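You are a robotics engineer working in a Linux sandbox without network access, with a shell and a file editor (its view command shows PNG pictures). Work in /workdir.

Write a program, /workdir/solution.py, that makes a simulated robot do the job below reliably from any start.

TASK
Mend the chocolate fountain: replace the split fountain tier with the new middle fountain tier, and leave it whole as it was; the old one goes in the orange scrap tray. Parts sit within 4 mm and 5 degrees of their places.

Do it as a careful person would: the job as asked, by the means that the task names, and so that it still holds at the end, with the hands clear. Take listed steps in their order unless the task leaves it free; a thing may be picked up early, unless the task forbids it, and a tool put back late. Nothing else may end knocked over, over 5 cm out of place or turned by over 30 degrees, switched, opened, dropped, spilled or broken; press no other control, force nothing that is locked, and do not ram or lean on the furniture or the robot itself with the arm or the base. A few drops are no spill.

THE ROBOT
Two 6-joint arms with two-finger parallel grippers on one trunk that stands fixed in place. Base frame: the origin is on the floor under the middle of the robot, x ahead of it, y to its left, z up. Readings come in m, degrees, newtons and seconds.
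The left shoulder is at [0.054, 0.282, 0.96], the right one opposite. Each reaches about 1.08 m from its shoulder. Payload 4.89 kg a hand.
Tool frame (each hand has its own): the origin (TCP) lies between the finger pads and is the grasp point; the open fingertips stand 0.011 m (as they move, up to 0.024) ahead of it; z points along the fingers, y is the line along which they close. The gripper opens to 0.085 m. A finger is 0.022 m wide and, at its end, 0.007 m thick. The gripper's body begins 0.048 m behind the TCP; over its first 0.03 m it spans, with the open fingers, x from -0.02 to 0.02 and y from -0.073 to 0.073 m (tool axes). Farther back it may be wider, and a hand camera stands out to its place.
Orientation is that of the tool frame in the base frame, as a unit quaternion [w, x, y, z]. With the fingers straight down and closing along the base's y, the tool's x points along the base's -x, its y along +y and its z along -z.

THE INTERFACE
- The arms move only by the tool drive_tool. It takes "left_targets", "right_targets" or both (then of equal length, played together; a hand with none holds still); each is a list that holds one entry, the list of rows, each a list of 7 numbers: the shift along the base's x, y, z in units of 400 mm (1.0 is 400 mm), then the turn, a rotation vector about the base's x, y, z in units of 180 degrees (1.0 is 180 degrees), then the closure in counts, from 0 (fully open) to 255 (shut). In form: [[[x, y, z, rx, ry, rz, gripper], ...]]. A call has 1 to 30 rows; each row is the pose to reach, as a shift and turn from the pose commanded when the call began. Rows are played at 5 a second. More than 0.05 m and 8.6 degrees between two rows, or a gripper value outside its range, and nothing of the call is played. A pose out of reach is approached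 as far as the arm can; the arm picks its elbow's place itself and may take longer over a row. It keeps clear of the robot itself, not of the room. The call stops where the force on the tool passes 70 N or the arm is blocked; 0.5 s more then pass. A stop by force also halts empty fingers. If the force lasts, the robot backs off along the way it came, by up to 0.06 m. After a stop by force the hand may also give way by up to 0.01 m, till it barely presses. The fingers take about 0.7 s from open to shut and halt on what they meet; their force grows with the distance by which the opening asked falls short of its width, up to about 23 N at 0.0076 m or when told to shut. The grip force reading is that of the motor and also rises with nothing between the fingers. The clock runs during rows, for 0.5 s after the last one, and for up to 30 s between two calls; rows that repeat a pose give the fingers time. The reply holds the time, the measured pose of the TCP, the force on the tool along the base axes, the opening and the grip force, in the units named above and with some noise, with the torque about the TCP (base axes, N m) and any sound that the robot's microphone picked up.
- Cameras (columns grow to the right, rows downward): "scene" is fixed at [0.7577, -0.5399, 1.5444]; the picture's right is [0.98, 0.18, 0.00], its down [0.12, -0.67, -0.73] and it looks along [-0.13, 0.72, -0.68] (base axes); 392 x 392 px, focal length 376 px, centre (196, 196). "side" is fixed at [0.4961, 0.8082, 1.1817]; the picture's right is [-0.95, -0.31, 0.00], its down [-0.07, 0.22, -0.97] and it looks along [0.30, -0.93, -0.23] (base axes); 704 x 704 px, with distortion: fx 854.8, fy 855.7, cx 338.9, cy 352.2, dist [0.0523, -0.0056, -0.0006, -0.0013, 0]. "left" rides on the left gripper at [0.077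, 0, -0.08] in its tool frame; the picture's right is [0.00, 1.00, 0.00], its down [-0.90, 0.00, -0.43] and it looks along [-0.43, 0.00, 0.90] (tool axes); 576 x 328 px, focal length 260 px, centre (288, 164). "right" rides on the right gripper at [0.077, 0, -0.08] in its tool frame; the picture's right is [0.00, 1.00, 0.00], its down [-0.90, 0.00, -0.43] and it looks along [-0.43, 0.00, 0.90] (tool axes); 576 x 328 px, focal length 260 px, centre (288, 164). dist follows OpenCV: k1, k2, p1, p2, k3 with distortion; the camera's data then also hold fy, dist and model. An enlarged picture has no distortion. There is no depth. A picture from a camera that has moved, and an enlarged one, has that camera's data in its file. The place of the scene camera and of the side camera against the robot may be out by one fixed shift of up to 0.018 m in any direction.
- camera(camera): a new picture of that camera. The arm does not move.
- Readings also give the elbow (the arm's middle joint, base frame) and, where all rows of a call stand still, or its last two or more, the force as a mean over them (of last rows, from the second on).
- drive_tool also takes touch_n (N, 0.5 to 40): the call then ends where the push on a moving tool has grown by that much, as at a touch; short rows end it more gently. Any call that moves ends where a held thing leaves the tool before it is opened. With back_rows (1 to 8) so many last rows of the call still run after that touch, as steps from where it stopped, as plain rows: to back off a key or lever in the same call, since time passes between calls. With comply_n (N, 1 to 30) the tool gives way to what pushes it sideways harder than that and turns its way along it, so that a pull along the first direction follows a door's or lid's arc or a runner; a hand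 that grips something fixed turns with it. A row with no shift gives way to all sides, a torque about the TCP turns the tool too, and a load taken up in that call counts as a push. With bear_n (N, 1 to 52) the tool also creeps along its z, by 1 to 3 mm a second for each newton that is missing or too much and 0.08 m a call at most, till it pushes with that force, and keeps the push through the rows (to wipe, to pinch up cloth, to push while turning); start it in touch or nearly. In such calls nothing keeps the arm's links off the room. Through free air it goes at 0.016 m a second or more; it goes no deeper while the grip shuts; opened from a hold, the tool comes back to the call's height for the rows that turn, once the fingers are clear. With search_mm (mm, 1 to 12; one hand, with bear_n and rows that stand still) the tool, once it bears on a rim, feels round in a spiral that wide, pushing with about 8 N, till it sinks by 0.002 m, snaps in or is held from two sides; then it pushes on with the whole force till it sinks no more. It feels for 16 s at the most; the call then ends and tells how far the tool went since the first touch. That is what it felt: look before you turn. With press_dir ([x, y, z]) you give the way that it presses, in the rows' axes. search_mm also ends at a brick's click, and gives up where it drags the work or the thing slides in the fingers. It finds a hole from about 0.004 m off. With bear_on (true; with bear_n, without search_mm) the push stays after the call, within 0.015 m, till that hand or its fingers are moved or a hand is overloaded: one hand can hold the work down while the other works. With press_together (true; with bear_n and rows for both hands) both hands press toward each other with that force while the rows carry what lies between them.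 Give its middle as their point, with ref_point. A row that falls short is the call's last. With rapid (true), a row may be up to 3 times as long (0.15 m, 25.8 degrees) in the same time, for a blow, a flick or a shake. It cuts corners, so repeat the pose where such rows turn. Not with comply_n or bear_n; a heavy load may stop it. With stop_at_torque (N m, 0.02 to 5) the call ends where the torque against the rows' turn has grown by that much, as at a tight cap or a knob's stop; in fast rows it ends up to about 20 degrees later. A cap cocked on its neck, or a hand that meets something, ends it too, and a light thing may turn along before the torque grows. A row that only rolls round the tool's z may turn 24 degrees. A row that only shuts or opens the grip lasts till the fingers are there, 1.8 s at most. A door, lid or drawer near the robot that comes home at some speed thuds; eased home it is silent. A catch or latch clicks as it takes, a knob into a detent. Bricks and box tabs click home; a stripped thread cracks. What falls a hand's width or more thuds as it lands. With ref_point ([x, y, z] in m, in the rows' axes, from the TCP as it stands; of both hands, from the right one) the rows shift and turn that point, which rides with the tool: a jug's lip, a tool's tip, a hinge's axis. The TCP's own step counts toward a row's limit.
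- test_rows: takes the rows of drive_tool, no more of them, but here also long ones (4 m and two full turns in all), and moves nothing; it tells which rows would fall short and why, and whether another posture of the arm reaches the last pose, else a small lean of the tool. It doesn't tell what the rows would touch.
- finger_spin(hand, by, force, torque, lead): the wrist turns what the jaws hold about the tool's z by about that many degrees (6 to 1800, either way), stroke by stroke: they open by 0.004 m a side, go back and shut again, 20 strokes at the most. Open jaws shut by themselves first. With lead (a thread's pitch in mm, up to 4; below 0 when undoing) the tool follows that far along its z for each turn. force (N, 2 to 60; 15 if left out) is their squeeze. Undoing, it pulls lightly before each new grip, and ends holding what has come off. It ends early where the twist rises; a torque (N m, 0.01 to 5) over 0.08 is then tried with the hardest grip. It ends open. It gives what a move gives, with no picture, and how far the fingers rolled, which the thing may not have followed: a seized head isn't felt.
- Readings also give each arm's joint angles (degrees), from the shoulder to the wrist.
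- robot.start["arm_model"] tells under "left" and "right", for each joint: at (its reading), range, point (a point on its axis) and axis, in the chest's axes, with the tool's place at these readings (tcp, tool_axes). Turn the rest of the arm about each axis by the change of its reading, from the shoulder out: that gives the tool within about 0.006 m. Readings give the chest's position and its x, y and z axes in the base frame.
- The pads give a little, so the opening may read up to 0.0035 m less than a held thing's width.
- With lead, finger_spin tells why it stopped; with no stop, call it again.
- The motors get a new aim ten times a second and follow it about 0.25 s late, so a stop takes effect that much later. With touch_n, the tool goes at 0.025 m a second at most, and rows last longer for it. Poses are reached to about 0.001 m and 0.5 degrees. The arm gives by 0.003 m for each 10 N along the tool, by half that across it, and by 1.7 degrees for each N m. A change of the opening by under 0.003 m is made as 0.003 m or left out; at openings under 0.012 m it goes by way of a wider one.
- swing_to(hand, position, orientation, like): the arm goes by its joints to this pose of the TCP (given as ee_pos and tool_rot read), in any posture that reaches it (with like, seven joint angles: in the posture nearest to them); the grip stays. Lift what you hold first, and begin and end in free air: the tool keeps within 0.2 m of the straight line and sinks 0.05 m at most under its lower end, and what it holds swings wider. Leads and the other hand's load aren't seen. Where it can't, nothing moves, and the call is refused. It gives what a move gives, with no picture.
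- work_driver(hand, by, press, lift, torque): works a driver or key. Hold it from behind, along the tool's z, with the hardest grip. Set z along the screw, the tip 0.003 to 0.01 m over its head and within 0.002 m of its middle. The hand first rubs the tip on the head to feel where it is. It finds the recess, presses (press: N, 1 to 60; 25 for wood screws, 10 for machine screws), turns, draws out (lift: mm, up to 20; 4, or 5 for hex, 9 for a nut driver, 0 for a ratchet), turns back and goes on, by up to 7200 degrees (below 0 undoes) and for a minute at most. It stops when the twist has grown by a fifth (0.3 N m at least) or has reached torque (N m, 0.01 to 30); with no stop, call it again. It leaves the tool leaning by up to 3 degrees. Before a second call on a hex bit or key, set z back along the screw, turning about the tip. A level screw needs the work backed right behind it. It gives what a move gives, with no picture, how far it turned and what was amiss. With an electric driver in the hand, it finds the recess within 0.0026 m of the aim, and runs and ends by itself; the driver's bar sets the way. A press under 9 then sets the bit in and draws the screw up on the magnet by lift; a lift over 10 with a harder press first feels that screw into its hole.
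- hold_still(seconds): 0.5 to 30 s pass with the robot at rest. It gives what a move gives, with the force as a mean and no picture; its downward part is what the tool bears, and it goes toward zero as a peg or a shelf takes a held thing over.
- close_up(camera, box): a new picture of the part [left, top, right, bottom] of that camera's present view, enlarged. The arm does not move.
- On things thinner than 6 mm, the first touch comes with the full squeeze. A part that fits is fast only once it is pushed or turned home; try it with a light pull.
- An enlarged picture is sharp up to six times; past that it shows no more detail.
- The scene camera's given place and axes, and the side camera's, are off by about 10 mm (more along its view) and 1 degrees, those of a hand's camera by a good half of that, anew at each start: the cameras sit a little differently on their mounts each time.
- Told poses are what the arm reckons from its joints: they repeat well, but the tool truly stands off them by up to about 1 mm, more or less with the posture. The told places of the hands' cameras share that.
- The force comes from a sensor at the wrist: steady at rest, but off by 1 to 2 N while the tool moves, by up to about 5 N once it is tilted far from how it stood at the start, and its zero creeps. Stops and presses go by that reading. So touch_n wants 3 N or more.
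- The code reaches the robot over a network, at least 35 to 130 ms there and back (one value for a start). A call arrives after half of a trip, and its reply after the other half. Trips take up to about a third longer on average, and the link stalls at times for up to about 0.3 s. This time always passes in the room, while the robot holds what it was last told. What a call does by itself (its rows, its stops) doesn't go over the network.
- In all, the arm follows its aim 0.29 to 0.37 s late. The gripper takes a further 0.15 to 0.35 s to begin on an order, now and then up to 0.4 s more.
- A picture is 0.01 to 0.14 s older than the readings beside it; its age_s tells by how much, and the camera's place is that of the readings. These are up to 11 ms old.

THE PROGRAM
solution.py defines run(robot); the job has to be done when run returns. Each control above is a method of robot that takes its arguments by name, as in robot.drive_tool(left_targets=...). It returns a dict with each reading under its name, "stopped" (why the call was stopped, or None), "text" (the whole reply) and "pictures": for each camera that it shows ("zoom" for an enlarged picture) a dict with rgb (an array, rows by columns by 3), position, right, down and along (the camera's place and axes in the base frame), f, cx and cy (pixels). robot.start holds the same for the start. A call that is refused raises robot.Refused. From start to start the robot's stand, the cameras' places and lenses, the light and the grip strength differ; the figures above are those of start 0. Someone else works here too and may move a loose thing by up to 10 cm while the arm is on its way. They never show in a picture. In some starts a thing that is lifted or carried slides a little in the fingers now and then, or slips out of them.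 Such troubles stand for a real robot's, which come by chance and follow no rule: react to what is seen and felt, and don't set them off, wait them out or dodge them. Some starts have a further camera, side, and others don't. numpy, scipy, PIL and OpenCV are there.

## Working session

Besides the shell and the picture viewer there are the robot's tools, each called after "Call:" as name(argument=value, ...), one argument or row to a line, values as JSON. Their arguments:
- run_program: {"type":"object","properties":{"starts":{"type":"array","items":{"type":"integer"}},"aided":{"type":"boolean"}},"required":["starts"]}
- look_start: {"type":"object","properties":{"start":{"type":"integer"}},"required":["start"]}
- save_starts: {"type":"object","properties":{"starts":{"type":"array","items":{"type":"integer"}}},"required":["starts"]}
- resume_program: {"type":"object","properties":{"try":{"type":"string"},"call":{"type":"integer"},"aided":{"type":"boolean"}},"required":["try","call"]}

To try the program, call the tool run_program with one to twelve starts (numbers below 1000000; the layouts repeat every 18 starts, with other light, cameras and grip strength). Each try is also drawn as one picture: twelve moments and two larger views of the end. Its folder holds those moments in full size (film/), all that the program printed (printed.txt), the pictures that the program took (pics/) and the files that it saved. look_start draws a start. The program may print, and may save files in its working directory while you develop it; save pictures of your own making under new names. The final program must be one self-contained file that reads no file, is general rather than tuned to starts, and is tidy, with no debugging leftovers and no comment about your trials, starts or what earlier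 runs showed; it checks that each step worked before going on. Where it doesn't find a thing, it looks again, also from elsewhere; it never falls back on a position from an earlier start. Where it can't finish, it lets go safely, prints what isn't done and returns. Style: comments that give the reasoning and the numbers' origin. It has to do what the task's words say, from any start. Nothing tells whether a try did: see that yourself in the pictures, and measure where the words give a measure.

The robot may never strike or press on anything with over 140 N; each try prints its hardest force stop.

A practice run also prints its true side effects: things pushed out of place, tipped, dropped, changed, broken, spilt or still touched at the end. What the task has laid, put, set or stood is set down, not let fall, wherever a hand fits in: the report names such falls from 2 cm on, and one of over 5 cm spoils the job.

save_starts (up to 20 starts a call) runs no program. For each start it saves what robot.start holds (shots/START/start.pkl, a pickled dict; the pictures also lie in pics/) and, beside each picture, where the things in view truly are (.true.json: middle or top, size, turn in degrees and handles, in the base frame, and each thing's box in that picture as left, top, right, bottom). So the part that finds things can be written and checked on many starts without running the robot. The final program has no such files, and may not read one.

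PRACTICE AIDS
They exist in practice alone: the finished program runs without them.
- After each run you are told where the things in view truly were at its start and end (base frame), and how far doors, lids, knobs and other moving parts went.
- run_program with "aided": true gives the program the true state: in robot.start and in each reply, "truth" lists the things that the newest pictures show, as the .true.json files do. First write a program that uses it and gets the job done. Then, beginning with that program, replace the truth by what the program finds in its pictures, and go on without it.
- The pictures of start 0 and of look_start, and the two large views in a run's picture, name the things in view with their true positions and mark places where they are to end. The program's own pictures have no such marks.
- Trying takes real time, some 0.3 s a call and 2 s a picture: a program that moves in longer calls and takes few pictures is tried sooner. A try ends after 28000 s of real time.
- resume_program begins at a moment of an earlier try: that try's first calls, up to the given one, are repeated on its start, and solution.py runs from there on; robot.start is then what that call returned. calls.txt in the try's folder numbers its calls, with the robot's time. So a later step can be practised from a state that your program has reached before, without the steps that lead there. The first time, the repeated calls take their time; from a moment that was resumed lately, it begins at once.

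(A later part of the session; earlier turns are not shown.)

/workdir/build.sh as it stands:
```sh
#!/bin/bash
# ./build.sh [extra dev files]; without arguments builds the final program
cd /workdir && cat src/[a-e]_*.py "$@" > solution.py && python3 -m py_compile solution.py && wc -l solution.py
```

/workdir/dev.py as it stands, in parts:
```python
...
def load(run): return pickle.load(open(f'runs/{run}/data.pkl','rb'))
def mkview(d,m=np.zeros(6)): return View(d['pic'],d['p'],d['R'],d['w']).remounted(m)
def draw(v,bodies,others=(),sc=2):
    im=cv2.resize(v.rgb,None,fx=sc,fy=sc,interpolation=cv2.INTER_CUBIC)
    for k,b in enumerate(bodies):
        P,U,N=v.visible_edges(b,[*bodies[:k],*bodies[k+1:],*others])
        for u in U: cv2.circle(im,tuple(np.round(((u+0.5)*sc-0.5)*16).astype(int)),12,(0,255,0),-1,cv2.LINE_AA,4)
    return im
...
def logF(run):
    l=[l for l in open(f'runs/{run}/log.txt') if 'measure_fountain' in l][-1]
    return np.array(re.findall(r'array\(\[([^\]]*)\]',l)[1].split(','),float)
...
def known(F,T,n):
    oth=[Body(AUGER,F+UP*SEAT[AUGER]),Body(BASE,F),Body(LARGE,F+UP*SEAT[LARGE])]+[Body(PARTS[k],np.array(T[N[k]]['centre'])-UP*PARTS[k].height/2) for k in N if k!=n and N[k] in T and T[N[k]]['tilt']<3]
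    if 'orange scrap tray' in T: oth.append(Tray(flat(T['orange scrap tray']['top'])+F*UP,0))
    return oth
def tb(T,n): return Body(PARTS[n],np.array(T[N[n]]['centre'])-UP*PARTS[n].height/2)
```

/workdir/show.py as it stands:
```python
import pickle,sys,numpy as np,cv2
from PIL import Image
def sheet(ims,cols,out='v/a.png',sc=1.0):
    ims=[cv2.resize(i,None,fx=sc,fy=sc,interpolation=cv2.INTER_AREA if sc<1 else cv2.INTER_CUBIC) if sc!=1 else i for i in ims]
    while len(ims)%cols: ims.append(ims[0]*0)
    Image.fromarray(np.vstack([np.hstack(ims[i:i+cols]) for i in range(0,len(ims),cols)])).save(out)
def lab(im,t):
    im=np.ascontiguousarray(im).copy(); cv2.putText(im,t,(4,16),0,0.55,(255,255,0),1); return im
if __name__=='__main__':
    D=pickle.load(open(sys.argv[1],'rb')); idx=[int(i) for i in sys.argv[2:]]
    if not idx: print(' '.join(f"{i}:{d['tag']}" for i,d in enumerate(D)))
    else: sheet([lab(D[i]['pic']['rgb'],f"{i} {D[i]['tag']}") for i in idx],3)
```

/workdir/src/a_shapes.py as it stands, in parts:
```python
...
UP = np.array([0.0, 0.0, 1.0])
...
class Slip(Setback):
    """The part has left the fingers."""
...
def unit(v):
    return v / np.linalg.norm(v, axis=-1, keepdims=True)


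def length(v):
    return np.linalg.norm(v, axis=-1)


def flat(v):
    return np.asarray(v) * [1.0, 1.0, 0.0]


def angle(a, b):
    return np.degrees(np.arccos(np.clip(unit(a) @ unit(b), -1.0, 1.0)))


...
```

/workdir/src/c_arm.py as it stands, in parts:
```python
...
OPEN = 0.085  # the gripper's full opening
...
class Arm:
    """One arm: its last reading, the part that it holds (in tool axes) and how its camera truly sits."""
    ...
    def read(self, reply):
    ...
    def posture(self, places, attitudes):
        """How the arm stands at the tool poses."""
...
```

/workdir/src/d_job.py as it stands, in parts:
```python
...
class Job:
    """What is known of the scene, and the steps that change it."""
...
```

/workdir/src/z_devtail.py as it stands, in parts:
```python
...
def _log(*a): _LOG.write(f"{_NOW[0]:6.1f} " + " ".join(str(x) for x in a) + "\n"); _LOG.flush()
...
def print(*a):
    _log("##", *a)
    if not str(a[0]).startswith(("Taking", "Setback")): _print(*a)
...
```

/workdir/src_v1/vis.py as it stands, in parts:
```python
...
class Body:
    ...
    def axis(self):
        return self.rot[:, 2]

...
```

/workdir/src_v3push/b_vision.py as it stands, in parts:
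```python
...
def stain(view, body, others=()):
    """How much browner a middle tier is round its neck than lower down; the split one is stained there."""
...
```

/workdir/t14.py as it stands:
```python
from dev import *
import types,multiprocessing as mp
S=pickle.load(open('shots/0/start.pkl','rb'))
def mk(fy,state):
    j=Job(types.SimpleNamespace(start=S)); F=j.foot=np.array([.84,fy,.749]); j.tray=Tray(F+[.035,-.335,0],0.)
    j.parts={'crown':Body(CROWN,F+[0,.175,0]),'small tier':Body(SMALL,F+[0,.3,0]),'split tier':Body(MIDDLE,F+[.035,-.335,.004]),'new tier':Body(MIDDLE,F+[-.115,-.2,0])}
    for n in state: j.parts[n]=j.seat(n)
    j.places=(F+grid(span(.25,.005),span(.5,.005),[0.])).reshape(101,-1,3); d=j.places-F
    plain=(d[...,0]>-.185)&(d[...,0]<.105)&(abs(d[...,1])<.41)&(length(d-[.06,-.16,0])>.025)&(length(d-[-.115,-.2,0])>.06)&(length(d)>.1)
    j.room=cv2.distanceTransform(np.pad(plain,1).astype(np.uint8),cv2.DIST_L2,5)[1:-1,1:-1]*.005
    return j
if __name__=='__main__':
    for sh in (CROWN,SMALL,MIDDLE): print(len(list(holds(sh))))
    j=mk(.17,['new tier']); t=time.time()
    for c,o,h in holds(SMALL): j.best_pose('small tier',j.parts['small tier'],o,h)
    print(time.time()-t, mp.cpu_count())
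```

```bash
cd /workdir && cat > src/y_high.py <<'EOF'


# ======== DEV ONLY: lets go high up beside the auger, and prefers the pinch for a part that lies ========
import zlib as _zlib
_DROP = dict(rng=None, n=0, pinched=set(), foot=None)
_DROPS, _PINCH = 2, True
MAX_SETBACKS = 6
_play = Arm.play
def _dropping(self, places, attitudes, **options):
    if _DROP["rng"] is None:
        _DROP["rng"] = np.random.default_rng(_zlib.crc32(self.robot.start["pictures"]["left"]["rgb"].tobytes()))
    if self.held is None or _DROP["n"] >= _DROPS or "touch_n" in options or self.held.axis[2] > -0.6 or self.width < 0.01:
        return _play(self, places, attitudes, **options)
    ok = np.flatnonzero((places[:, 2] > 0.96) & (length(flat(places - _DROP["foot"])) > 0.04))
    if len(ok) == 0 or _DROP["rng"].random() > 0.45:
        return _play(self, places, attitudes, **options)
    k = int(_DROP["rng"].choice(ok)) + 1; _DROP["n"] += 1
    if k > 12:
        _play(self, places[:k - 6], attitudes[:k - 6]); places, attitudes, k = places[k - 6:], attitudes[k - 6:], 6
    rows = np.c_[(places[:k + 1] - self.tcp) / 0.4, Rotation.from_matrix(attitudes[:k + 1] @ self.tool.T).as_rotvec() / np.pi, np.full(len(places[:k + 1]), self.closure)]
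    rows[max(k - 2, 0):, 6] = 255 * (1 - (self.width + 0.014) / OPEN)
    self.held = None
    self.read(self.robot.drive_tool(**{self.side + "_targets": [rows.tolist() + rows[-1:].tolist() * 2]}))
    _log("## DROP at", self.tcp)
    raise Slip("dropped on purpose")
Arm.play = _dropping
_plan, _holds = Job.plan, holds
def _pinching(self, name, targets):
    global holds
    _DROP["foot"] = self.foot
    key = (name, _DROP["n"])
    if _PINCH and angle(self.parts[name].axis, UP) > 35 and key not in _DROP["pinched"]:
        _DROP["pinched"].add(key)
        holds = lambda shape: [h for h in _holds(shape) if h[1].width < 0.01]
        try: return _plan(self, name, targets)
        except Setback: pass
        finally: holds = _holds
    return _plan(self, name, targets)
Job.plan = _pinching
EOF
./build.sh src/y_high.py src/z_devtail.py
```

```text
1406 solution.py
```

Call:
run_program(
  starts=[47,48,49,50,51,52,53,54],
  aided=true,
)

```text
start 47: the program ran to its end; ended at 253 s after 147 calls; force stops 0; side effects: none; picture: runs/018_start47/film.png
truly, at the start (base frame, m): large fountain tier middle [0.84, 0.17, 0.868], turned -90.0 degrees; middle fountain tier middle [0.725, -0.03, 0.776], turned -90.0 degrees; small fountain tier middle [0.84, 0.17, 0.96], turned -90.0 degrees; fountain auger middle [0.84, 0.17, 0.911], turned -90.0 degrees; fountain crown middle [0.84, 0.17, 0.995], turned -90.0 degrees; split fountain tier middle [0.84, 0.17, 0.914], turned -90.0 degrees; orange scrap tray top [0.875, -0.165, 0.753], turned -90.0 degrees
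truly, at the end (base frame, m): large fountain tier middle [0.84, 0.17, 0.868], turned -90.0 degrees; middle fountain tier middle [0.84, 0.17, 0.914], turned -75.0 degrees; small fountain tier middle [0.841, 0.17, 0.96], turned -90.0 degrees; fountain auger middle [0.84, 0.17, 0.911], turned -90.0 degrees; fountain crown middle [0.84, 0.17, 0.995], turned -59.0 degrees; split fountain tier middle [0.876, -0.164, 0.78], turned -89.0 degrees; orange scrap tray top [0.875, -0.165, 0.753], turned -90.0 degrees; chocolate fountain base middle [0.84, 0.17, 0.799], turned -90.0 degrees; fountain kit board middle [0.8, 0.17, 0.759], turned -90.0 degrees
The fountain is whole and the split tier is in the tray.
t 252.4 pics 58

start 48: the program ran to its end; ended at 453 s after 213 calls; force stops 0; side effects: none; picture: runs/018_start48/film.png
truly, at the start (base frame, m): large fountain tier middle [0.84, 0.22, 0.868], turned -90.0 degrees; middle fountain tier middle [0.725, 0.02, 0.776], turned -90.0 degrees; small fountain tier middle [0.84, 0.22, 0.96], turned -90.0 degrees; fountain auger middle [0.84, 0.22, 0.911], turned -90.0 degrees; fountain crown middle [0.84, 0.22, 0.995], turned -90.0 degrees; split fountain tier middle [0.84, 0.22, 0.914], turned -90.0 degrees; orange scrap tray top [0.875, -0.115, 0.753], turned -90.0 degrees
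truly, at the end (base frame, m): large fountain tier middle [0.841, 0.22, 0.868], turned -89.0 degrees; middle fountain tier middle [0.84, 0.22, 0.914], turned -79.0 degrees; small fountain tier middle [0.84, 0.22, 0.96], turned -74.0 degrees; fountain auger middle [0.84, 0.22, 0.911], turned -90.0 degrees; fountain crown middle [1.025, 0.566, 0.756], turned 98.0 degrees; split fountain tier middle [0.876, -0.117, 0.78], turned -105.0 degrees; orange scrap tray top [0.875, -0.115, 0.753], turned -90.0 degrees; chocolate fountain base middle [0.84, 0.22, 0.799], turned -90.0 degrees; fountain kit board middle [0.8, 0.22, 0.759], turned -90.0 degrees
Stopping: too many steps have failed.
Not done: the crown is not on its seat.
t 452.9 pics 65

start 49: the program ran to its end; ended at 247 s after 153 calls; force stops 0; side effects: none; picture: runs/018_start49/film.png
truly, at the start (base frame, m): large fountain tier middle [0.84, 0.12, 0.868], turned -90.0 degrees; middle fountain tier middle [0.725, -0.08, 0.776], turned -90.0 degrees; small fountain tier middle [0.84, 0.12, 0.96], turned -90.0 degrees; fountain auger middle [0.84, 0.12, 0.911], turned -90.0 degrees; fountain crown middle [0.84, 0.12, 0.995], turned -90.0 degrees; split fountain tier middle [0.84, 0.12, 0.914], turned -90.0 degrees; orange scrap tray top [0.875, -0.215, 0.753], turned -90.0 degrees
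truly, at the end (base frame, m): large fountain tier middle [0.84, 0.12, 0.868], turned -90.0 degrees; middle fountain tier middle [0.84, 0.12, 0.914], turned -77.0 degrees; small fountain tier middle [0.84, 0.12, 0.96], turned -169.0 degrees; fountain auger middle [0.84, 0.12, 0.911], turned -90.0 degrees; fountain crown middle [0.839, 0.119, 0.995], turned -86.0 degrees; split fountain tier middle [0.875, -0.214, 0.78], turned -101.0 degrees; orange scrap tray top [0.875, -0.215, 0.753], turned -90.0 degrees; chocolate fountain base middle [0.84, 0.12, 0.799], turned -90.0 degrees; fountain kit board middle [0.8, 0.12, 0.759], turned -90.0 degrees
The fountain is whole and the split tier is in the tray.
t 246.4 pics 60

start 50: the program ran to its end; ended at 269 s after 152 calls; force stops 0; side effects: none; picture: runs/018_start50/film.png
truly, at the start (base frame, m): large fountain tier middle [0.84, 0.17, 0.868], turned -90.0 degrees; middle fountain tier middle [0.725, -0.03, 0.776], turned -90.0 degrees; small fountain tier middle [0.84, 0.17, 0.96], turned -90.0 degrees; fountain auger middle [0.84, 0.17, 0.911], turned -90.0 degrees; fountain crown middle [0.84, 0.17, 0.995], turned -90.0 degrees; split fountain tier middle [0.84, 0.17, 0.914], turned -90.0 degrees; orange scrap tray top [0.875, -0.165, 0.753], turned -90.0 degrees
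truly, at the end (base frame, m): large fountain tier middle [0.84, 0.17, 0.868], turned -90.0 degrees; middle fountain tier middle [0.84, 0.17, 0.914], turned -76.0 degrees; small fountain tier middle [0.84, 0.17, 0.96], turned -52.0 degrees; fountain auger middle [0.84, 0.17, 0.911], turned -91.0 degrees; fountain crown middle [0.84, 0.17, 0.995], turned -65.0 degrees; split fountain tier middle [0.874, -0.167, 0.78], turned -112.0 degrees; orange scrap tray top [0.875, -0.165, 0.753], turned -90.0 degrees; chocolate fountain base middle [0.84, 0.17, 0.799], turned -90.0 degrees; fountain kit board middle [0.8, 0.17, 0.759], turned -90.0 degrees
The fountain is whole and the split tier is in the tray.
t 269.1 pics 53

start 51: the program ran to its end; ended at 291 s after 172 calls; force stops 0; side effects: none; picture: runs/018_start51/film.png
truly, at the start (base frame, m): large fountain tier middle [0.84, 0.22, 0.868], turned -90.0 degrees; middle fountain tier middle [0.725, 0.02, 0.776], turned -90.0 degrees; small fountain tier middle [0.84, 0.22, 0.96], turned -90.0 degrees; fountain auger middle [0.84, 0.22, 0.911], turned -90.0 degrees; fountain crown middle [0.84, 0.22, 0.995], turned -90.0 degrees; split fountain tier middle [0.84, 0.22, 0.914], turned -90.0 degrees; orange scrap tray top [0.875, -0.115, 0.753], turned -90.0 degrees
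truly, at the end (base frame, m): large fountain tier middle [0.84, 0.22, 0.868], turned -90.0 degrees; middle fountain tier middle [0.84, 0.221, 0.914], turned -83.0 degrees; small fountain tier middle [0.84, 0.22, 0.96], turned 159.0 degrees; fountain auger middle [0.84, 0.22, 0.911], turned -90.0 degrees; fountain crown middle [0.84, 0.221, 0.995], turned -68.0 degrees; split fountain tier middle [0.876, -0.117, 0.78], turned -101.0 degrees; orange scrap tray top [0.875, -0.115, 0.753], turned -90.0 degrees; chocolate fountain base middle [0.84, 0.22, 0.799], turned -90.0 degrees; fountain kit board middle [0.8, 0.22, 0.759], turned -90.0 degrees
The fountain is whole and the split tier is in the tray.
t 291.3 pics 60

start 52: the program ran to its end; ended at 630 s after 342 calls; force stops 0; side effects: none; picture: runs/018_start52/film.png
truly, at the start (base frame, m): large fountain tier middle [0.84, 0.12, 0.868], turned -90.0 degrees; middle fountain tier middle [0.725, -0.08, 0.776], turned -90.0 degrees; small fountain tier middle [0.84, 0.12, 0.96], turned -90.0 degrees; fountain auger middle [0.84, 0.12, 0.911], turned -90.0 degrees; fountain crown middle [0.84, 0.12, 0.995], turned -90.0 degrees; split fountain tier middle [0.84, 0.12, 0.914], turned -90.0 degrees; orange scrap tray top [0.875, -0.215, 0.753], turned -90.0 degrees
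truly, at the end (base frame, m): large fountain tier middle [0.84, 0.12, 0.868], turned -90.0 degrees; middle fountain tier middle [0.839, 0.12, 0.914], turned -105.0 degrees; small fountain tier middle [0.84, 0.12, 0.96], turned 40.0 degrees; fountain auger middle [0.839, 0.119, 0.911], turned -94.0 degrees; fountain crown middle [0.84, 0.12, 0.995], turned 14.0 degrees; split fountain tier middle [0.876, -0.214, 0.78], turned -104.0 degrees; orange scrap tray top [0.875, -0.215, 0.753], turned -90.0 degrees; chocolate fountain base middle [0.84, 0.12, 0.799], turned -90.0 degrees; fountain kit board middle [0.8, 0.12, 0.759], turned -90.0 degrees
The fountain is whole and the split tier is in the tray.
t 629.9 pics 132

start 53: the program ran to its end; ended at 245 s after 148 calls; force stops 0; side effects: none; picture: runs/018_start53/film.png
truly, at the start (base frame, m): large fountain tier middle [0.84, 0.17, 0.868], turned -90.0 degrees; middle fountain tier middle [0.725, -0.03, 0.776], turned -90.0 degrees; small fountain tier middle [0.84, 0.17, 0.96], turned -90.0 degrees; fountain auger middle [0.84, 0.17, 0.911], turned -90.0 degrees; fountain crown middle [0.84, 0.17, 0.995], turned -90.0 degrees; split fountain tier middle [0.84, 0.17, 0.914], turned -90.0 degrees; orange scrap tray top [0.875, -0.165, 0.753], turned -90.0 degrees
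truly, at the end (base frame, m): large fountain tier middle [0.84, 0.17, 0.868], turned -90.0 degrees; middle fountain tier middle [0.84, 0.17, 0.914], turned -76.0 degrees; small fountain tier middle [0.84, 0.17, 0.96], turned 81.0 degrees; fountain auger middle [0.84, 0.17, 0.911], turned -90.0 degrees; fountain crown middle [0.841, 0.17, 0.995], turned -44.0 degrees; split fountain tier middle [0.877, -0.164, 0.78], turned -112.0 degrees; orange scrap tray top [0.875, -0.165, 0.753], turned -90.0 degrees; chocolate fountain base middle [0.84, 0.17, 0.799], turned -90.0 degrees; fountain kit board middle [0.8, 0.17, 0.759], turned -90.0 degrees
The fountain is whole and the split tier is in the tray.
t 244.7 pics 56

start 54: the program ran to its end; ended at 305 s after 153 calls; force stops 0; side effects: none; picture: runs/018_start54/film.png
truly, at the start (base frame, m): large fountain tier middle [0.84, 0.22, 0.868], turned -90.0 degrees; middle fountain tier middle [0.725, 0.02, 0.776], turned -90.0 degrees; small fountain tier middle [0.84, 0.22, 0.96], turned -90.0 degrees; fountain auger middle [0.84, 0.22, 0.911], turned -90.0 degrees; fountain crown middle [0.84, 0.22, 0.995], turned -90.0 degrees; split fountain tier middle [0.84, 0.22, 0.914], turned -90.0 degrees; orange scrap tray top [0.875, -0.115, 0.753], turned -90.0 degrees
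truly, at the end (base frame, m): large fountain tier middle [0.84, 0.22, 0.868], turned -90.0 degrees; middle fountain tier middle [0.839, 0.22, 0.914], turned -75.0 degrees; small fountain tier middle [0.839, 0.22, 0.96], turned -48.0 degrees; fountain auger middle [0.84, 0.22, 0.911], turned -90.0 degrees; fountain crown middle [0.84, 0.22, 0.995], turned 17.0 degrees; split fountain tier middle [0.874, -0.117, 0.78], turned -105.0 degrees; orange scrap tray top [0.875, -0.115, 0.753], turned -90.0 degrees; chocolate fountain base middle [0.84, 0.22, 0.799], turned -90.0 degrees; fountain kit board middle [0.8, 0.22, 0.759], turned -90.0 degrees
The fountain is whole and the split tier is in the tray.
t 305.2 pics 59
```

```bash
cd /workdir; python3 story.py 018 | grep -v "feel True" | cut -c1-135; grep -c "feel True short.* \(10[01]\|5[345]\|[789]\)\.[0-9]* *\]" runs/018*/log.txt | sed 's/runs.018_//; s/.log.txt//' | tr '\n' ' '
```

```text
018_start47
   51.0 ## DROP at [0.8384 0.3131 0.9301] crown.
   94.3 ## DROP at [ 0.857 -0.0015 0.986 ] split tier.
   115 #37 split tier True m0.76 [860 3.7 791] t17.7 TRUE [860 5. 791] t17
018_start48
   56.5 ## DROP at [0.8395 0.3615 1.0127] crown.
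   77.2 #26 crown True m0.52 [1015 661 755 ] t178 TRUE [1015 660 756] t180
   93.3 ## DROP at [0.8384 0.3762 0.9762] small tier.
   195 left [] [0.8389 0.3909 0.8623] [0.4, 4.0, -0.8] 0.0281
   195 ## it slipped out of the fingers. small tier.
   251 plan crown -> [840 395 776 ] t80.0 open 0.085 slant 120 at [1.0087 0.6538 0.7643] z [ 0.6 0.6 -0.53] x [0.37 0.37 0.85]
   260 #51 crown True m0.59 [1017 661 751] t177 TRUE [1015 660 756] t180
   269 stop: stopped in row 12 (left hand): the arm was blocked (forearm on somethi [] [0.9969 0.6397 0.7927] [0.8, 3.8, -1.2] 0.0851
   269 ## the hand touched something on its way to the crown.
   299 plan crown -> [840 395 776 ] t80.0 open 0.085 slant 120 at [1.0077 0.6654 0.7604] z [ 0.82 -0.32 -0.48] x [ 0.43 -0.21 0.88]
   325 left [] [1.0054 0.6648 0.8359] [0.4, 5.3, -1.0] 0.0446
   325 ## it slipped out of the fingers. crown.
   351 #61 crown True m0.54 [1005 643 756] t179 TRUE [1005 643 756] t180
   377 plan crown -> [840 395 776 ] t80.0 open 0.085 slant 120 at [0.9956 0.646 0.7659] z [ 0.84 -0.22 -0.5 ] x [ 0.48 -0.13 0.87]
   383 #62 crown True m0.60 [1026 565 753] t179 TRUE [1025 566 756] t180
   383 plan crown -> [840 395 776 ] t80.0 open 0.085 slant 120 at [1.0164 0.5667 0.7625] z [ 0.85 -0.11 -0.51] x [ 0.51 -0.07 0.86]
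   404 stop: stopped in row 14 (left hand): the arm was blocked (forearm on somethi [] [1.0066 0.5695 0.787 ] [-0.3, 5.1, -1.6] 0.0848
   404 ## the hand touched something on its way to the crown.
   432 plan crown -> [840 395 776 ] t80.0 open 0.085 slant 120 at [1.0182 0.5594 0.7648] z [ 0.62 0.61 -0.5 ] x [0.34 0.36 0.87]
   440 #64 crown True m0.54 [1028 568 751 ] t177 TRUE [1025 566 756] t180
   450 stop: stopped in row 13 (left hand): the arm was blocked (forearm on somethi [] [1.0058 0.544 0.7929] [0.9, 3.5, -1.1] 0.0851
   450 ## the hand touched something on its way to the crown.
   450 ## Stopping: too many steps have failed.
018_start49
   54.8 load #19 m0.52 held [12.6 1.2 9. ] slant 26.6 [834 296 769] t4.2 TRUE [837 295 765] t0
   54.8 ## something is in the way of the crown.
   79.1 ## DROP at [0.7802 0.2275 1.0687] small tier.
   101 ## DROP at [ 0.8578 -0.0526 0.9427] split tier.
   122 #39 split tier True m0.84 [850 -49.8 789] t17.4 TRUE [850 -51. 791] t18
018_start50
   55.7 ## DROP at [0.8397 0.3129 0.9298] crown.
   178 ## DROP at [0.8401 0.2938 1.0694] small tier.
018_start51
   72.3 ## DROP at [0.8385 0.3706 1.0052] small tier.
   90.7 #29 small tier True m0.64 [825 429 780] t106 TRUE [826 429 780] t106
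   151 ## DROP at [0.754 0.0736 1.0686] new tier.
   209 plan small tier -> [839 515 777] t111 open 0.018 slant 159 at [0.85 0.4655 0.821 ] z [-0.08 -0.86 -0.5 ] x [-0.64 -0.34 0.69]
   215 #44 small tier True m0.84 [825 425 775] t105 TRUE [826 429 780] t107
   235 #47 small tier True m0.78 [842 513 775 ] t111 TRUE [843 514 776] t111
   235 plan small tier -> [839 220 960] t0.0 open 0.085 slant 60 at [0.8303 0.493 0.7771] z [ 0.39 0.67 -0.63] x [0.34 0.53 0.78]
018_start52
   72.8 ## DROP at [0.8368 0.2736 0.9625] small tier.
   90.2 confirm small tier last #29 False [867 236 782 ] t140 TRUE [896 210 776] t111
   92.9 confirm small tier last #31 False [795 232 797] t60.0 TRUE [896 210 776] t111
   99.5 confirm small tier last #33 False [767 236 776] t0.0 TRUE [896 210 776] t111
   111 confirm small tier last #36 False [807 212 782 ] t140 TRUE [896 210 776] t111
   117 confirm small tier last #38 False [771 188 776] t0.0 TRUE [896 210 776] t111
   123 confirm small tier last #40 False [771 188 776] t0.0 TRUE [896 210 776] t111
   141 confirm small tier last #45 False [863 216 779] t120 TRUE [896 210 776] t111
   151 confirm small tier last #49 False [883 284 797] t60.0 TRUE [896 210 776] t111
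   161 #53 small tier True m0.74 [894 211 776] t110 TRUE [896 210 776] t111
   214 #59 new tier False m0.82 [773 -63.1 775] t0.4 TRUE [773 -63. 776] t0
   214 ## the new tier is not where it was.
   255 #65 new tier False m0.77 [773 -63. 776] t0.2 TRUE [773 -63. 776] t0
   255 ## the new tier is not where it was.
   291 #70 new tier False m0.80 [773 -62.6 776 ] t0.1 TRUE [773 -63. 776] t0
   291 ## the new tier is not where it was.
   322 plan new tier -> [839 120 914] t0.0 open 0.085 slant 60 at [ 0.771 -0.0628 0.8003] z [ 0.87 0. -0.5 ] x [-0.5 0. -0.87]
   348 plan small tier -> [839 415 776] t111 open 0.018 slant 159 at [0.8813 0.2308 0.8311] z [ 0.56 -0.51 -0.66] x [-0.56 -0.81 0.16]
   354 #79 small tier True m0.72 [897 210 773] t109 TRUE [895 210 776] t111
   358 #80 small tier False m0.31 [895 209 775] t108 TRUE [895 210 776] t111
   358 ## the small tier is not where it was.
   387 confirm small tier last #89 False [803 240 779] t120 TRUE [895 210 776] t111
   396 confirm small tier last #93 False [875 248 779] t120 TRUE [895 210 776] t111
   399 confirm small tier last #95 False [ 763 -135 779] t120 TRUE [895 210 776] t111
   413 confirm small tier last #98 False [ 883 -155 797] t60.0 TRUE [895 210 776] t111
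   420 confirm small tier last #100 False [ 815 -179 783] t100 TRUE [895 210 776] t111
018_start53
   50.1 ## DROP at [0.8371 0.3127 0.9721] crown.
   71.7 ## DROP at [0.8368 0.3311 0.9667] small tier.
   90.4 #31 small tier True m0.79 [836 465 776] t111 TRUE [837 466 776] t111
   163 plan small tier -> [839 430 777] t111 open 0.018 slant 159 at [0.8476 0.4865 0.8311] z [-0.13 -0.73 -0.67] x [-0.98 -0.02 0.21]
   169 #40 small tier True m0.77 [837 465 775] t110 TRUE [838 466 776] t111
   188 #43 small tier True m0.92 [828 434 772] t112 TRUE [829 441 776] t112
   188 plan small tier -> [839 170 960] t0.0 open 0.085 slant 60 at [0.8178 0.4136 0.7741] z [ 0.4 0.68 -0.61] x [0.26 0.56 0.79]
018_start54
   49.9 ## DROP at [0.8397 0.3625 0.9718] crown.
   74.0 #25 crown True m0.68 [830 441 765 ] t179 TRUE [830 442 765] t180
   88.7 ## DROP at [0.8388 0.3819 1.0155] small tier.
   193 plan crown -> [840 395 775] t80.0 open 0.085 slant 120 at [0.8333 0.4517 0.774 ] z [-0.23 -0.84 -0.5 ] x [-0.13 -0.48 0.87]
   232 #48 crown True m0.66 [881 435 774] t123 TRUE [876 428 769] t51
   232 plan crown -> [840 220 994] t0.0 open 0.085 slant 90 at [0.8766 0.4251 0.781 ] z [ 0.37 0.48 -0.8 ] x [0.13 0.82 0.55]
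   244 #49 crown True m0.51 [886 436 775] t126 TRUE [876 428 769] t51
   244 plan crown -> [840 220 994] t0.0 open 0.085 slant 75 at [0.8803 0.4325 0.7736] z [ 0.66 0.43 -0.62] x [0.46 0.42 0.78]
start47:0 start48:0 start49:0 start50:0 start51:0 start52:0 start53:0 start54:0 
```

```bash
cd /workdir && grep -B9 -A3 "in the way" runs/018_start49/log.txt | cut -c1-200; echo; sed -n '/ 193\./,$p' runs/018_start54/log.txt | cut -c1-180 | head -24; cat > t25.py <<'EOF'
from dev import *
ims=[]
def tr(run,i,n,b=None,loc=False):
    D=load(run);F=logF(run); v=mkview(D[i],D[i]['m']); T=D[i]['truth']; oth=known(F,T,n)
    s,b=(locate if loc else track)(v,b or tb(T,n),oth); print(run,i,round(s,2),b.middle,angle(b.axis,UP),stain(v,b,oth) if n=='new tier' else '')
    ims.append(lab(draw(v,[b],oth),f'{run} {i} {s:.2f}')); return b
tr('018_start49',19,'crown'); tr('018_start52',59,'new tier')
b=tr('018_start52',79,'small tier',loc=True); tr('018_start52',80,'small tier',b)
tr('018_start54',48,'crown',loc=True)
ims.append(lab(cv2.resize(load('018_start48')[51]['pic']['rgb'],None,fx=2,fy=2),'48'))
sheet(ims,2,sc=.55)
EOF
python3 t25.py
```

```text
  35.4 ## Taking the crown.
  35.4 plan crown -> [840.5 295.8 764.5] t0.0 open 0.085 slant 30 at [0.8391 0.1212 1.0121] z [ 0.48 -0.13 -0.87] x [-0.84  0.22 -0.5 ] 3.3s
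  41.6 recognise #16 crown True m0.82 [841.2 120.8 994.1] t0.2 TRUE [840. 120. 995.] t0 0.0s
  45.8 feel False short [0.5 0.4 0.3] 0.0s
  45.8 recognise #17 crown True m0.82 [840.7 120.7 994.4] t0.1 TRUE [840. 120. 995.] t0 0.0s
  51.5 measure_load #18 m0.77 held [0.9 0.7 2.6] slant 30.4 [840.6 296.8 804.7] t0.5 TRUE [840. 296. 805.] t0 0.1s
  54.8   stop: stopped in row 7 (left hand): the force on the tool changed by as much [] [0.8398 0.295  0.7985] [-0.6, 0.2, 2.6] 0.0513
  54.8 feel True short [-0.2 -0.1 19.3] 0.0s
  54.8 measure_load #19 m0.52 held [12.6  1.2  9. ] slant 26.6 [834.7 296.4 769.4] t4.2 TRUE [837. 295. 765.] t0 0.5s
  54.8 ## Setback: something is in the way of the crown.
  58.4 measure_load #20 m0.68 held [11.3  0.7 15.7] slant 30.8 [843.8 370.6 799.1] t4.4 TRUE [843. 370. 800.] t4 0.5s
  62.7   stop: stopped in row 10 (left hand): the force on the tool changed by as muc [] [0.8425 0.3709 0.7987] [-0.3, -0.4, 1.3] 0.0513
  62.7 feel True short [0.2 0.5 2.8] 0.0s

 193.2 recognise #44 small tier True m0.78 [840.8 220.1 959.2] t0.2 TRUE [839. 220. 960.] t0 0.0s
 193.2 ## Taking the crown.
 193.2 plan crown -> [840.8 395.1 775.3] t80.0 open 0.085 slant 120 at [0.8333 0.4517 0.774 ] z [-0.23 -0.84 -0.5 ] x [-0.13 -0.48  0.87] 2.1s
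 199.9 recognise #45 crown True m0.67 [830.6 441.7 765.2] t179.1 TRUE [830. 442. 765.] t180 0.0s
 209.2 feel False short [1.1 0.1 0.7] 0.0s
 209.2 recognise #46 crown True m0.60 [830.6 441.8 765.5] t179.1 TRUE [830. 442. 765.] t180 0.0s
 225.1 measure_load #47 m0.65 held [-15.6   0.5  20.8] slant 117.8 [841.5 394.6 815.2] t78.0 TRUE [841. 394. 815.] t79 0.6s
 229.5   stop: stopped in row 10 (left hand): the force on the tool changed by as muc [] [0.8451 0.405  0.7847] [-0.2, 0.7, 0.6] 0.0532
 229.5 feel True short [-0.4  0.5  3.1] 0.0s
 232.3 recognise #48 crown True m0.66 [881.8 435.8 774.8] t123.6 TRUE [876. 428. 769.] t51 0.0s
 232.3 ## Taking the crown.
 232.3 plan crown -> [840.8 220.1 994.7] t0.0 open 0.085 slant 90 at [0.8766 0.4251 0.781 ] z [ 0.37  0.48 -0.8 ] x [0.13 0.82 0.55] 2.5s
 244.3 recognise #49 crown True m0.51 [886.  436.9 775.3] t126.6 TRUE [876. 428. 769.] t51 0.0s
 244.3 plan crown -> [840.8 220.1 994.7] t0.0 open 0.085 slant 75 at [0.8803 0.4325 0.7736] z [ 0.66  0.43 -0.62] x [0.46 0.42 0.78] 2.1s
 254.3 recognise #50 crown True m0.70 [876.7 428.9 768.7] t51.7 TRUE [876. 428. 769.] t51 0.0s
 254.3 plan crown -> [840.8 220.1 994.7] t0.0 open 0.085 slant 30 at [0.8864 0.4374 0.7808] z [-0.25 -0.28 -0.93] x [-0.77 -0.53  0.37] 2.5s
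 269.9 recognise #51 crown True m0.66 [876.3 428.5 768.5] t51.1 TRUE [876. 428. 769.] t51 0.0s
 279.1 feel False short [ 0.4 -0.6  0.3] 0.0s
 279.1 recognise #52 crown True m0.66 [876.1 428.5 769. ] t51.6 TRUE [876. 428. 769.] t51 0.0s
 292.0 measure_load #53 m0.75 held [0.1 0.4 4.2] slant 30.3 [ 840.6  220.5 1034.1] t0.4 TRUE [ 840.  220. 1035.] t1 0.1s
 296.1   stop: stopped in row 10 (left hand): the force on the tool changed by as muc [] [0.8389 0.2198 1.0128] [-0.4, -0.7, -0.1] 0.0536
 296.1 feel True short [ 0.2 -0.2  2.4] 0.0s
 299.1 recognise #54 crown True m0.79 [841.4 219.6 994.1] t0.3 TRUE [840. 220. 995.] t0 0.0s
 301.8 recheck_tray #55 True [ 0.8746 -0.1159  0.7487] 0.6s
018_start49 19 0.81 [0.838  0.2959 0.7646] 0.17487198755393202 
018_start52 59 0.82 [ 0.7734 -0.0631  0.7758] 0.42863073014061337 0.11651063
018_start52 79 0.72 [0.8974 0.2099 0.7732] 109.52782519261457 
018_start52 80 0.31 [0.8946 0.2094 0.777 ] 108.31848536988363 
018_start54 48 0.83 [0.8762 0.4287 0.769 ] 51.38886016469866 
```

View /workdir/v/a.png

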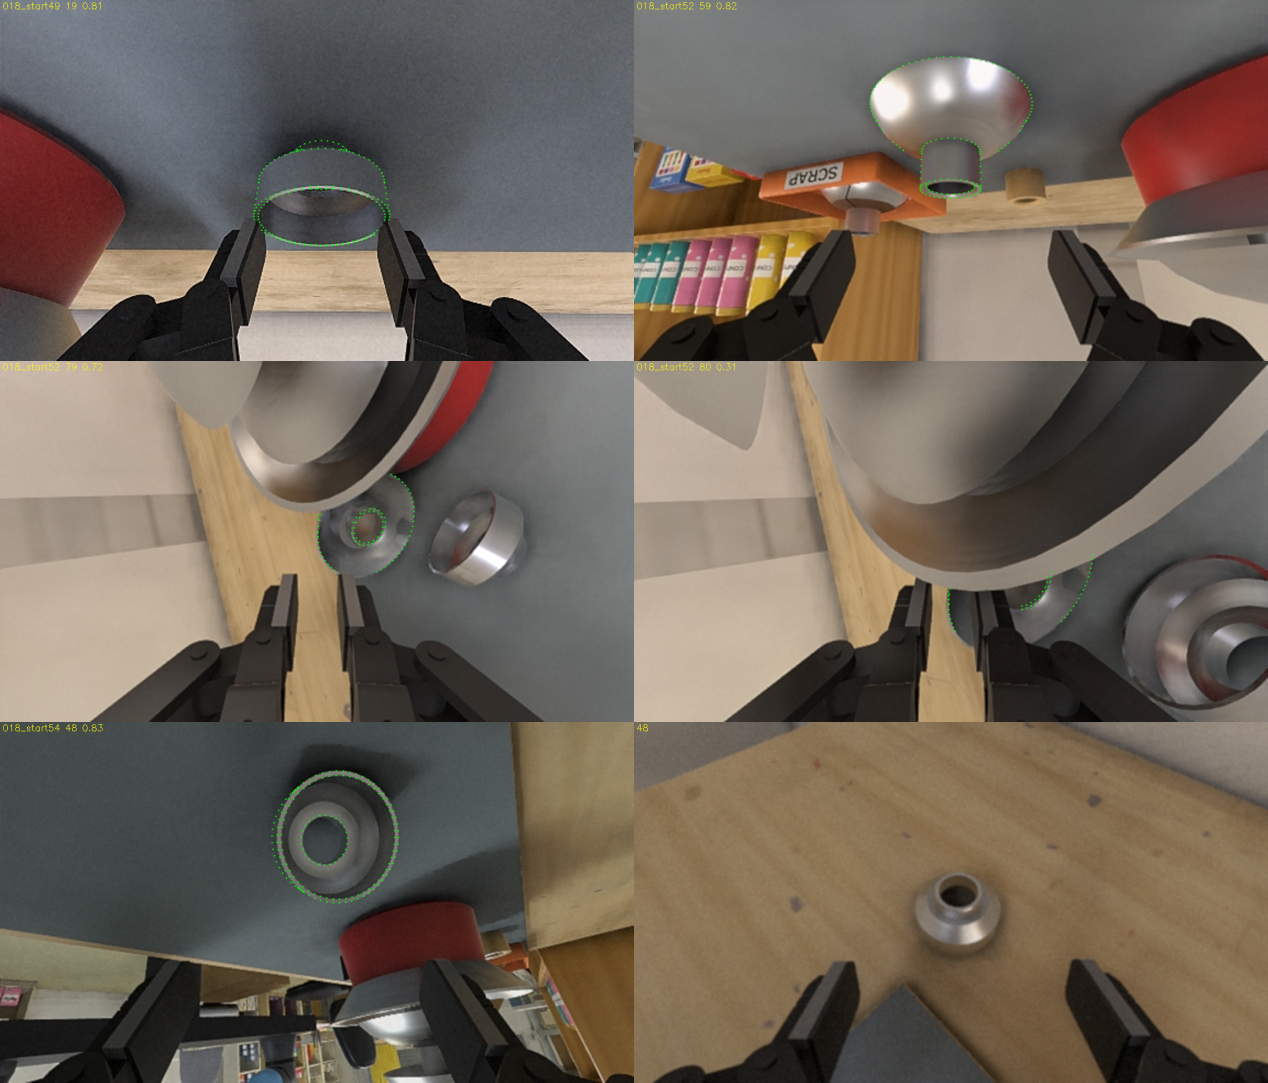

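```bash
cd /workdir && grep " 269\.\| 404\." runs/018_start48/calls.txt; ls runs/018_start48/film; cat > solution.py <<'EOF'
def run(robot):
    print("\n".join(l for l in robot.start["text"].split("\n") if not l.startswith(("right_","chest"))))
EOF
```

```text
143 269.8 s drive_tool
194 404.2 s drive_tool
00_0s.png
01_27s.png
02_54s.png
03_75s.png
04_101s.png
05_123s.png
06_161s.png
07_194s.png
08_242s.png
09_316s.png
10_373s.png
11_453s.png
```

Call:
resume_program(
  try="018_start48",
  call=143,
)

```text
start 48: the program ran to its end; ended at 270 s after 0 calls; force stops 0; side effects: none; picture: runs/019_start48/film.png
truly, at the start (base frame, m): large fountain tier middle [0.84, 0.22, 0.868], turned -90.0 degrees; middle fountain tier middle [0.725, 0.02, 0.776], turned -90.0 degrees; small fountain tier middle [0.84, 0.22, 0.96], turned -90.0 degrees; fountain auger middle [0.84, 0.22, 0.911], turned -90.0 degrees; fountain crown middle [0.84, 0.22, 0.995], turned -90.0 degrees; split fountain tier middle [0.84, 0.22, 0.914], turned -90.0 degrees; orange scrap tray top [0.875, -0.115, 0.753], turned -90.0 degrees
truly, at the end (base frame, m): large fountain tier middle [0.841, 0.22, 0.868], turned -89.0 degrees; middle fountain tier middle [0.84, 0.22, 0.914], turned -79.0 degrees; small fountain tier middle [0.839, 0.22, 0.96], turned -74.0 degrees; fountain auger middle [0.84, 0.22, 0.911], turned -90.0 degrees; fountain crown middle [1.015, 0.66, 0.756], turned 93.0 degrees; split fountain tier middle [0.876, -0.117, 0.78], turned -105.0 degrees; orange scrap tray top [0.875, -0.115, 0.753], turned -90.0 degrees; chocolate fountain base middle [0.84, 0.22, 0.799], turned -90.0 degrees
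time: 269.8
left_ee_pos: [0.9965, 0.6398, 0.7927]
left_tool_rot: [-0.191, 0.794, 0.332, 0.472]
left_force: [0.8, 3.8, -1.2]
left_moment: [-0.16, -0.15, -0.28]
left_width: 0.0851
left_gripper_force: 0.0
left_joint angles: [-14.9, 76.0, 0.0, 51.3, 185.0, 115.8, -163.9]
left_elbow: [0.46, 0.519, 1.0631]
left joints allow a turn about the tool's z of: [10.0, -340.0]
the left forearm leant on something, up to 57 N
hardest press of base, trunk or arm so far: 40 N
stops so far: 1
stopped in row 12 (left hand): the arm was blocked (forearm on something outside); the commanded pose is now the measured one
```

View /workdir/runs/019_start48/film.png

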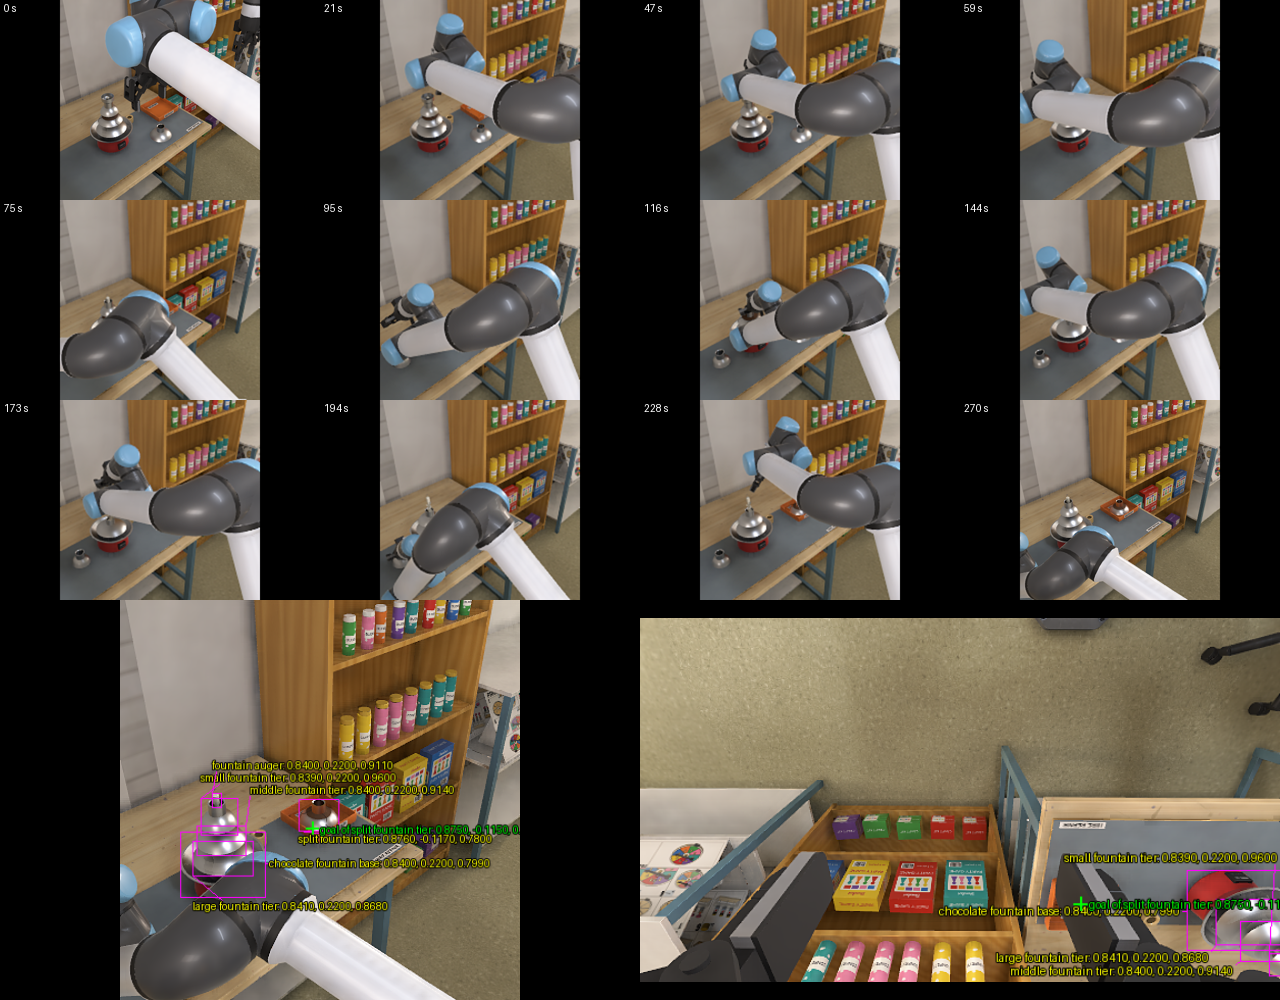

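```bash
cd /workdir && cat > t26.py <<'EOF'
from t14 import *
j=mk(.22,[]); a=j.arm
def R(q): return Rotation.from_quat([*q[1:],q[0]]).as_matrix()
p=a.posture(np.array([0.9965, 0.6398, 0.7927]),R([-0.191, 0.794, 0.332, 0.472])); print(p, a.links,a.standoff,a.span,a.hand_length)
def T(z,x): z=unit(np.array(z)); x=np.array(x); x=unit(x-z*(x@z)); return np.c_[x,np.cross(z,x),z]
for P,z,x in (([1.0077,0.6654,0.7604],[0.82,-0.32,-0.48],[0.43,-0.21,0.88]),([1.0066,0.5695,0.787],[0.85,-0.11,-0.51],[0.51,-0.07,0.86]),([1.0058,0.544,0.7929],[0.62,0.61,-0.5],[0.34,0.36,0.87]),([0.8333,0.4517,0.774],[-0.23,-0.84,-0.5],[-0.13,-0.48,0.87]),([0.6909,0.1596,0.7736],[0.84,0.22,-0.5],[0.48,0.13,0.87])):
    p=a.posture(np.array(P),T(z,x)); print(p.joints.round(3).tolist(),round(p.tilt),round(p.bend))
EOF
python3 t26.py
```

```text
Posture(joints=array([[0.7941, 0.4768, 0.8247],
       [0.7614, 0.5994, 0.8247]]), spare=np.float64(0.08040472439022506), tilt=np.float64(57.665101636753334), heading=np.float64(14.914961452470385), roll=np.float64(163.92052749962014), bend=np.float64(25.829464201758253)) (np.float64(0.10001423148770809), np.float64(0.12693478000000002)) -0.13402177112365976 0.8170423501402475 0.24201889000000001
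[[0.753, 0.706, 0.803], [0.684, 0.813, 0.803]] 47 -45
[[0.748, 0.573, 0.829], [0.697, 0.69, 0.829]] 55 -26
[[0.799, 0.389, 0.832], [0.781, 0.514, 0.832]] 54 31
[[0.828, 0.626, 0.969], [0.775, 0.742, 0.969]] -48 -42
[[0.434, 0.128, 0.813], [0.481, 0.246, 0.813]] 54 31
```

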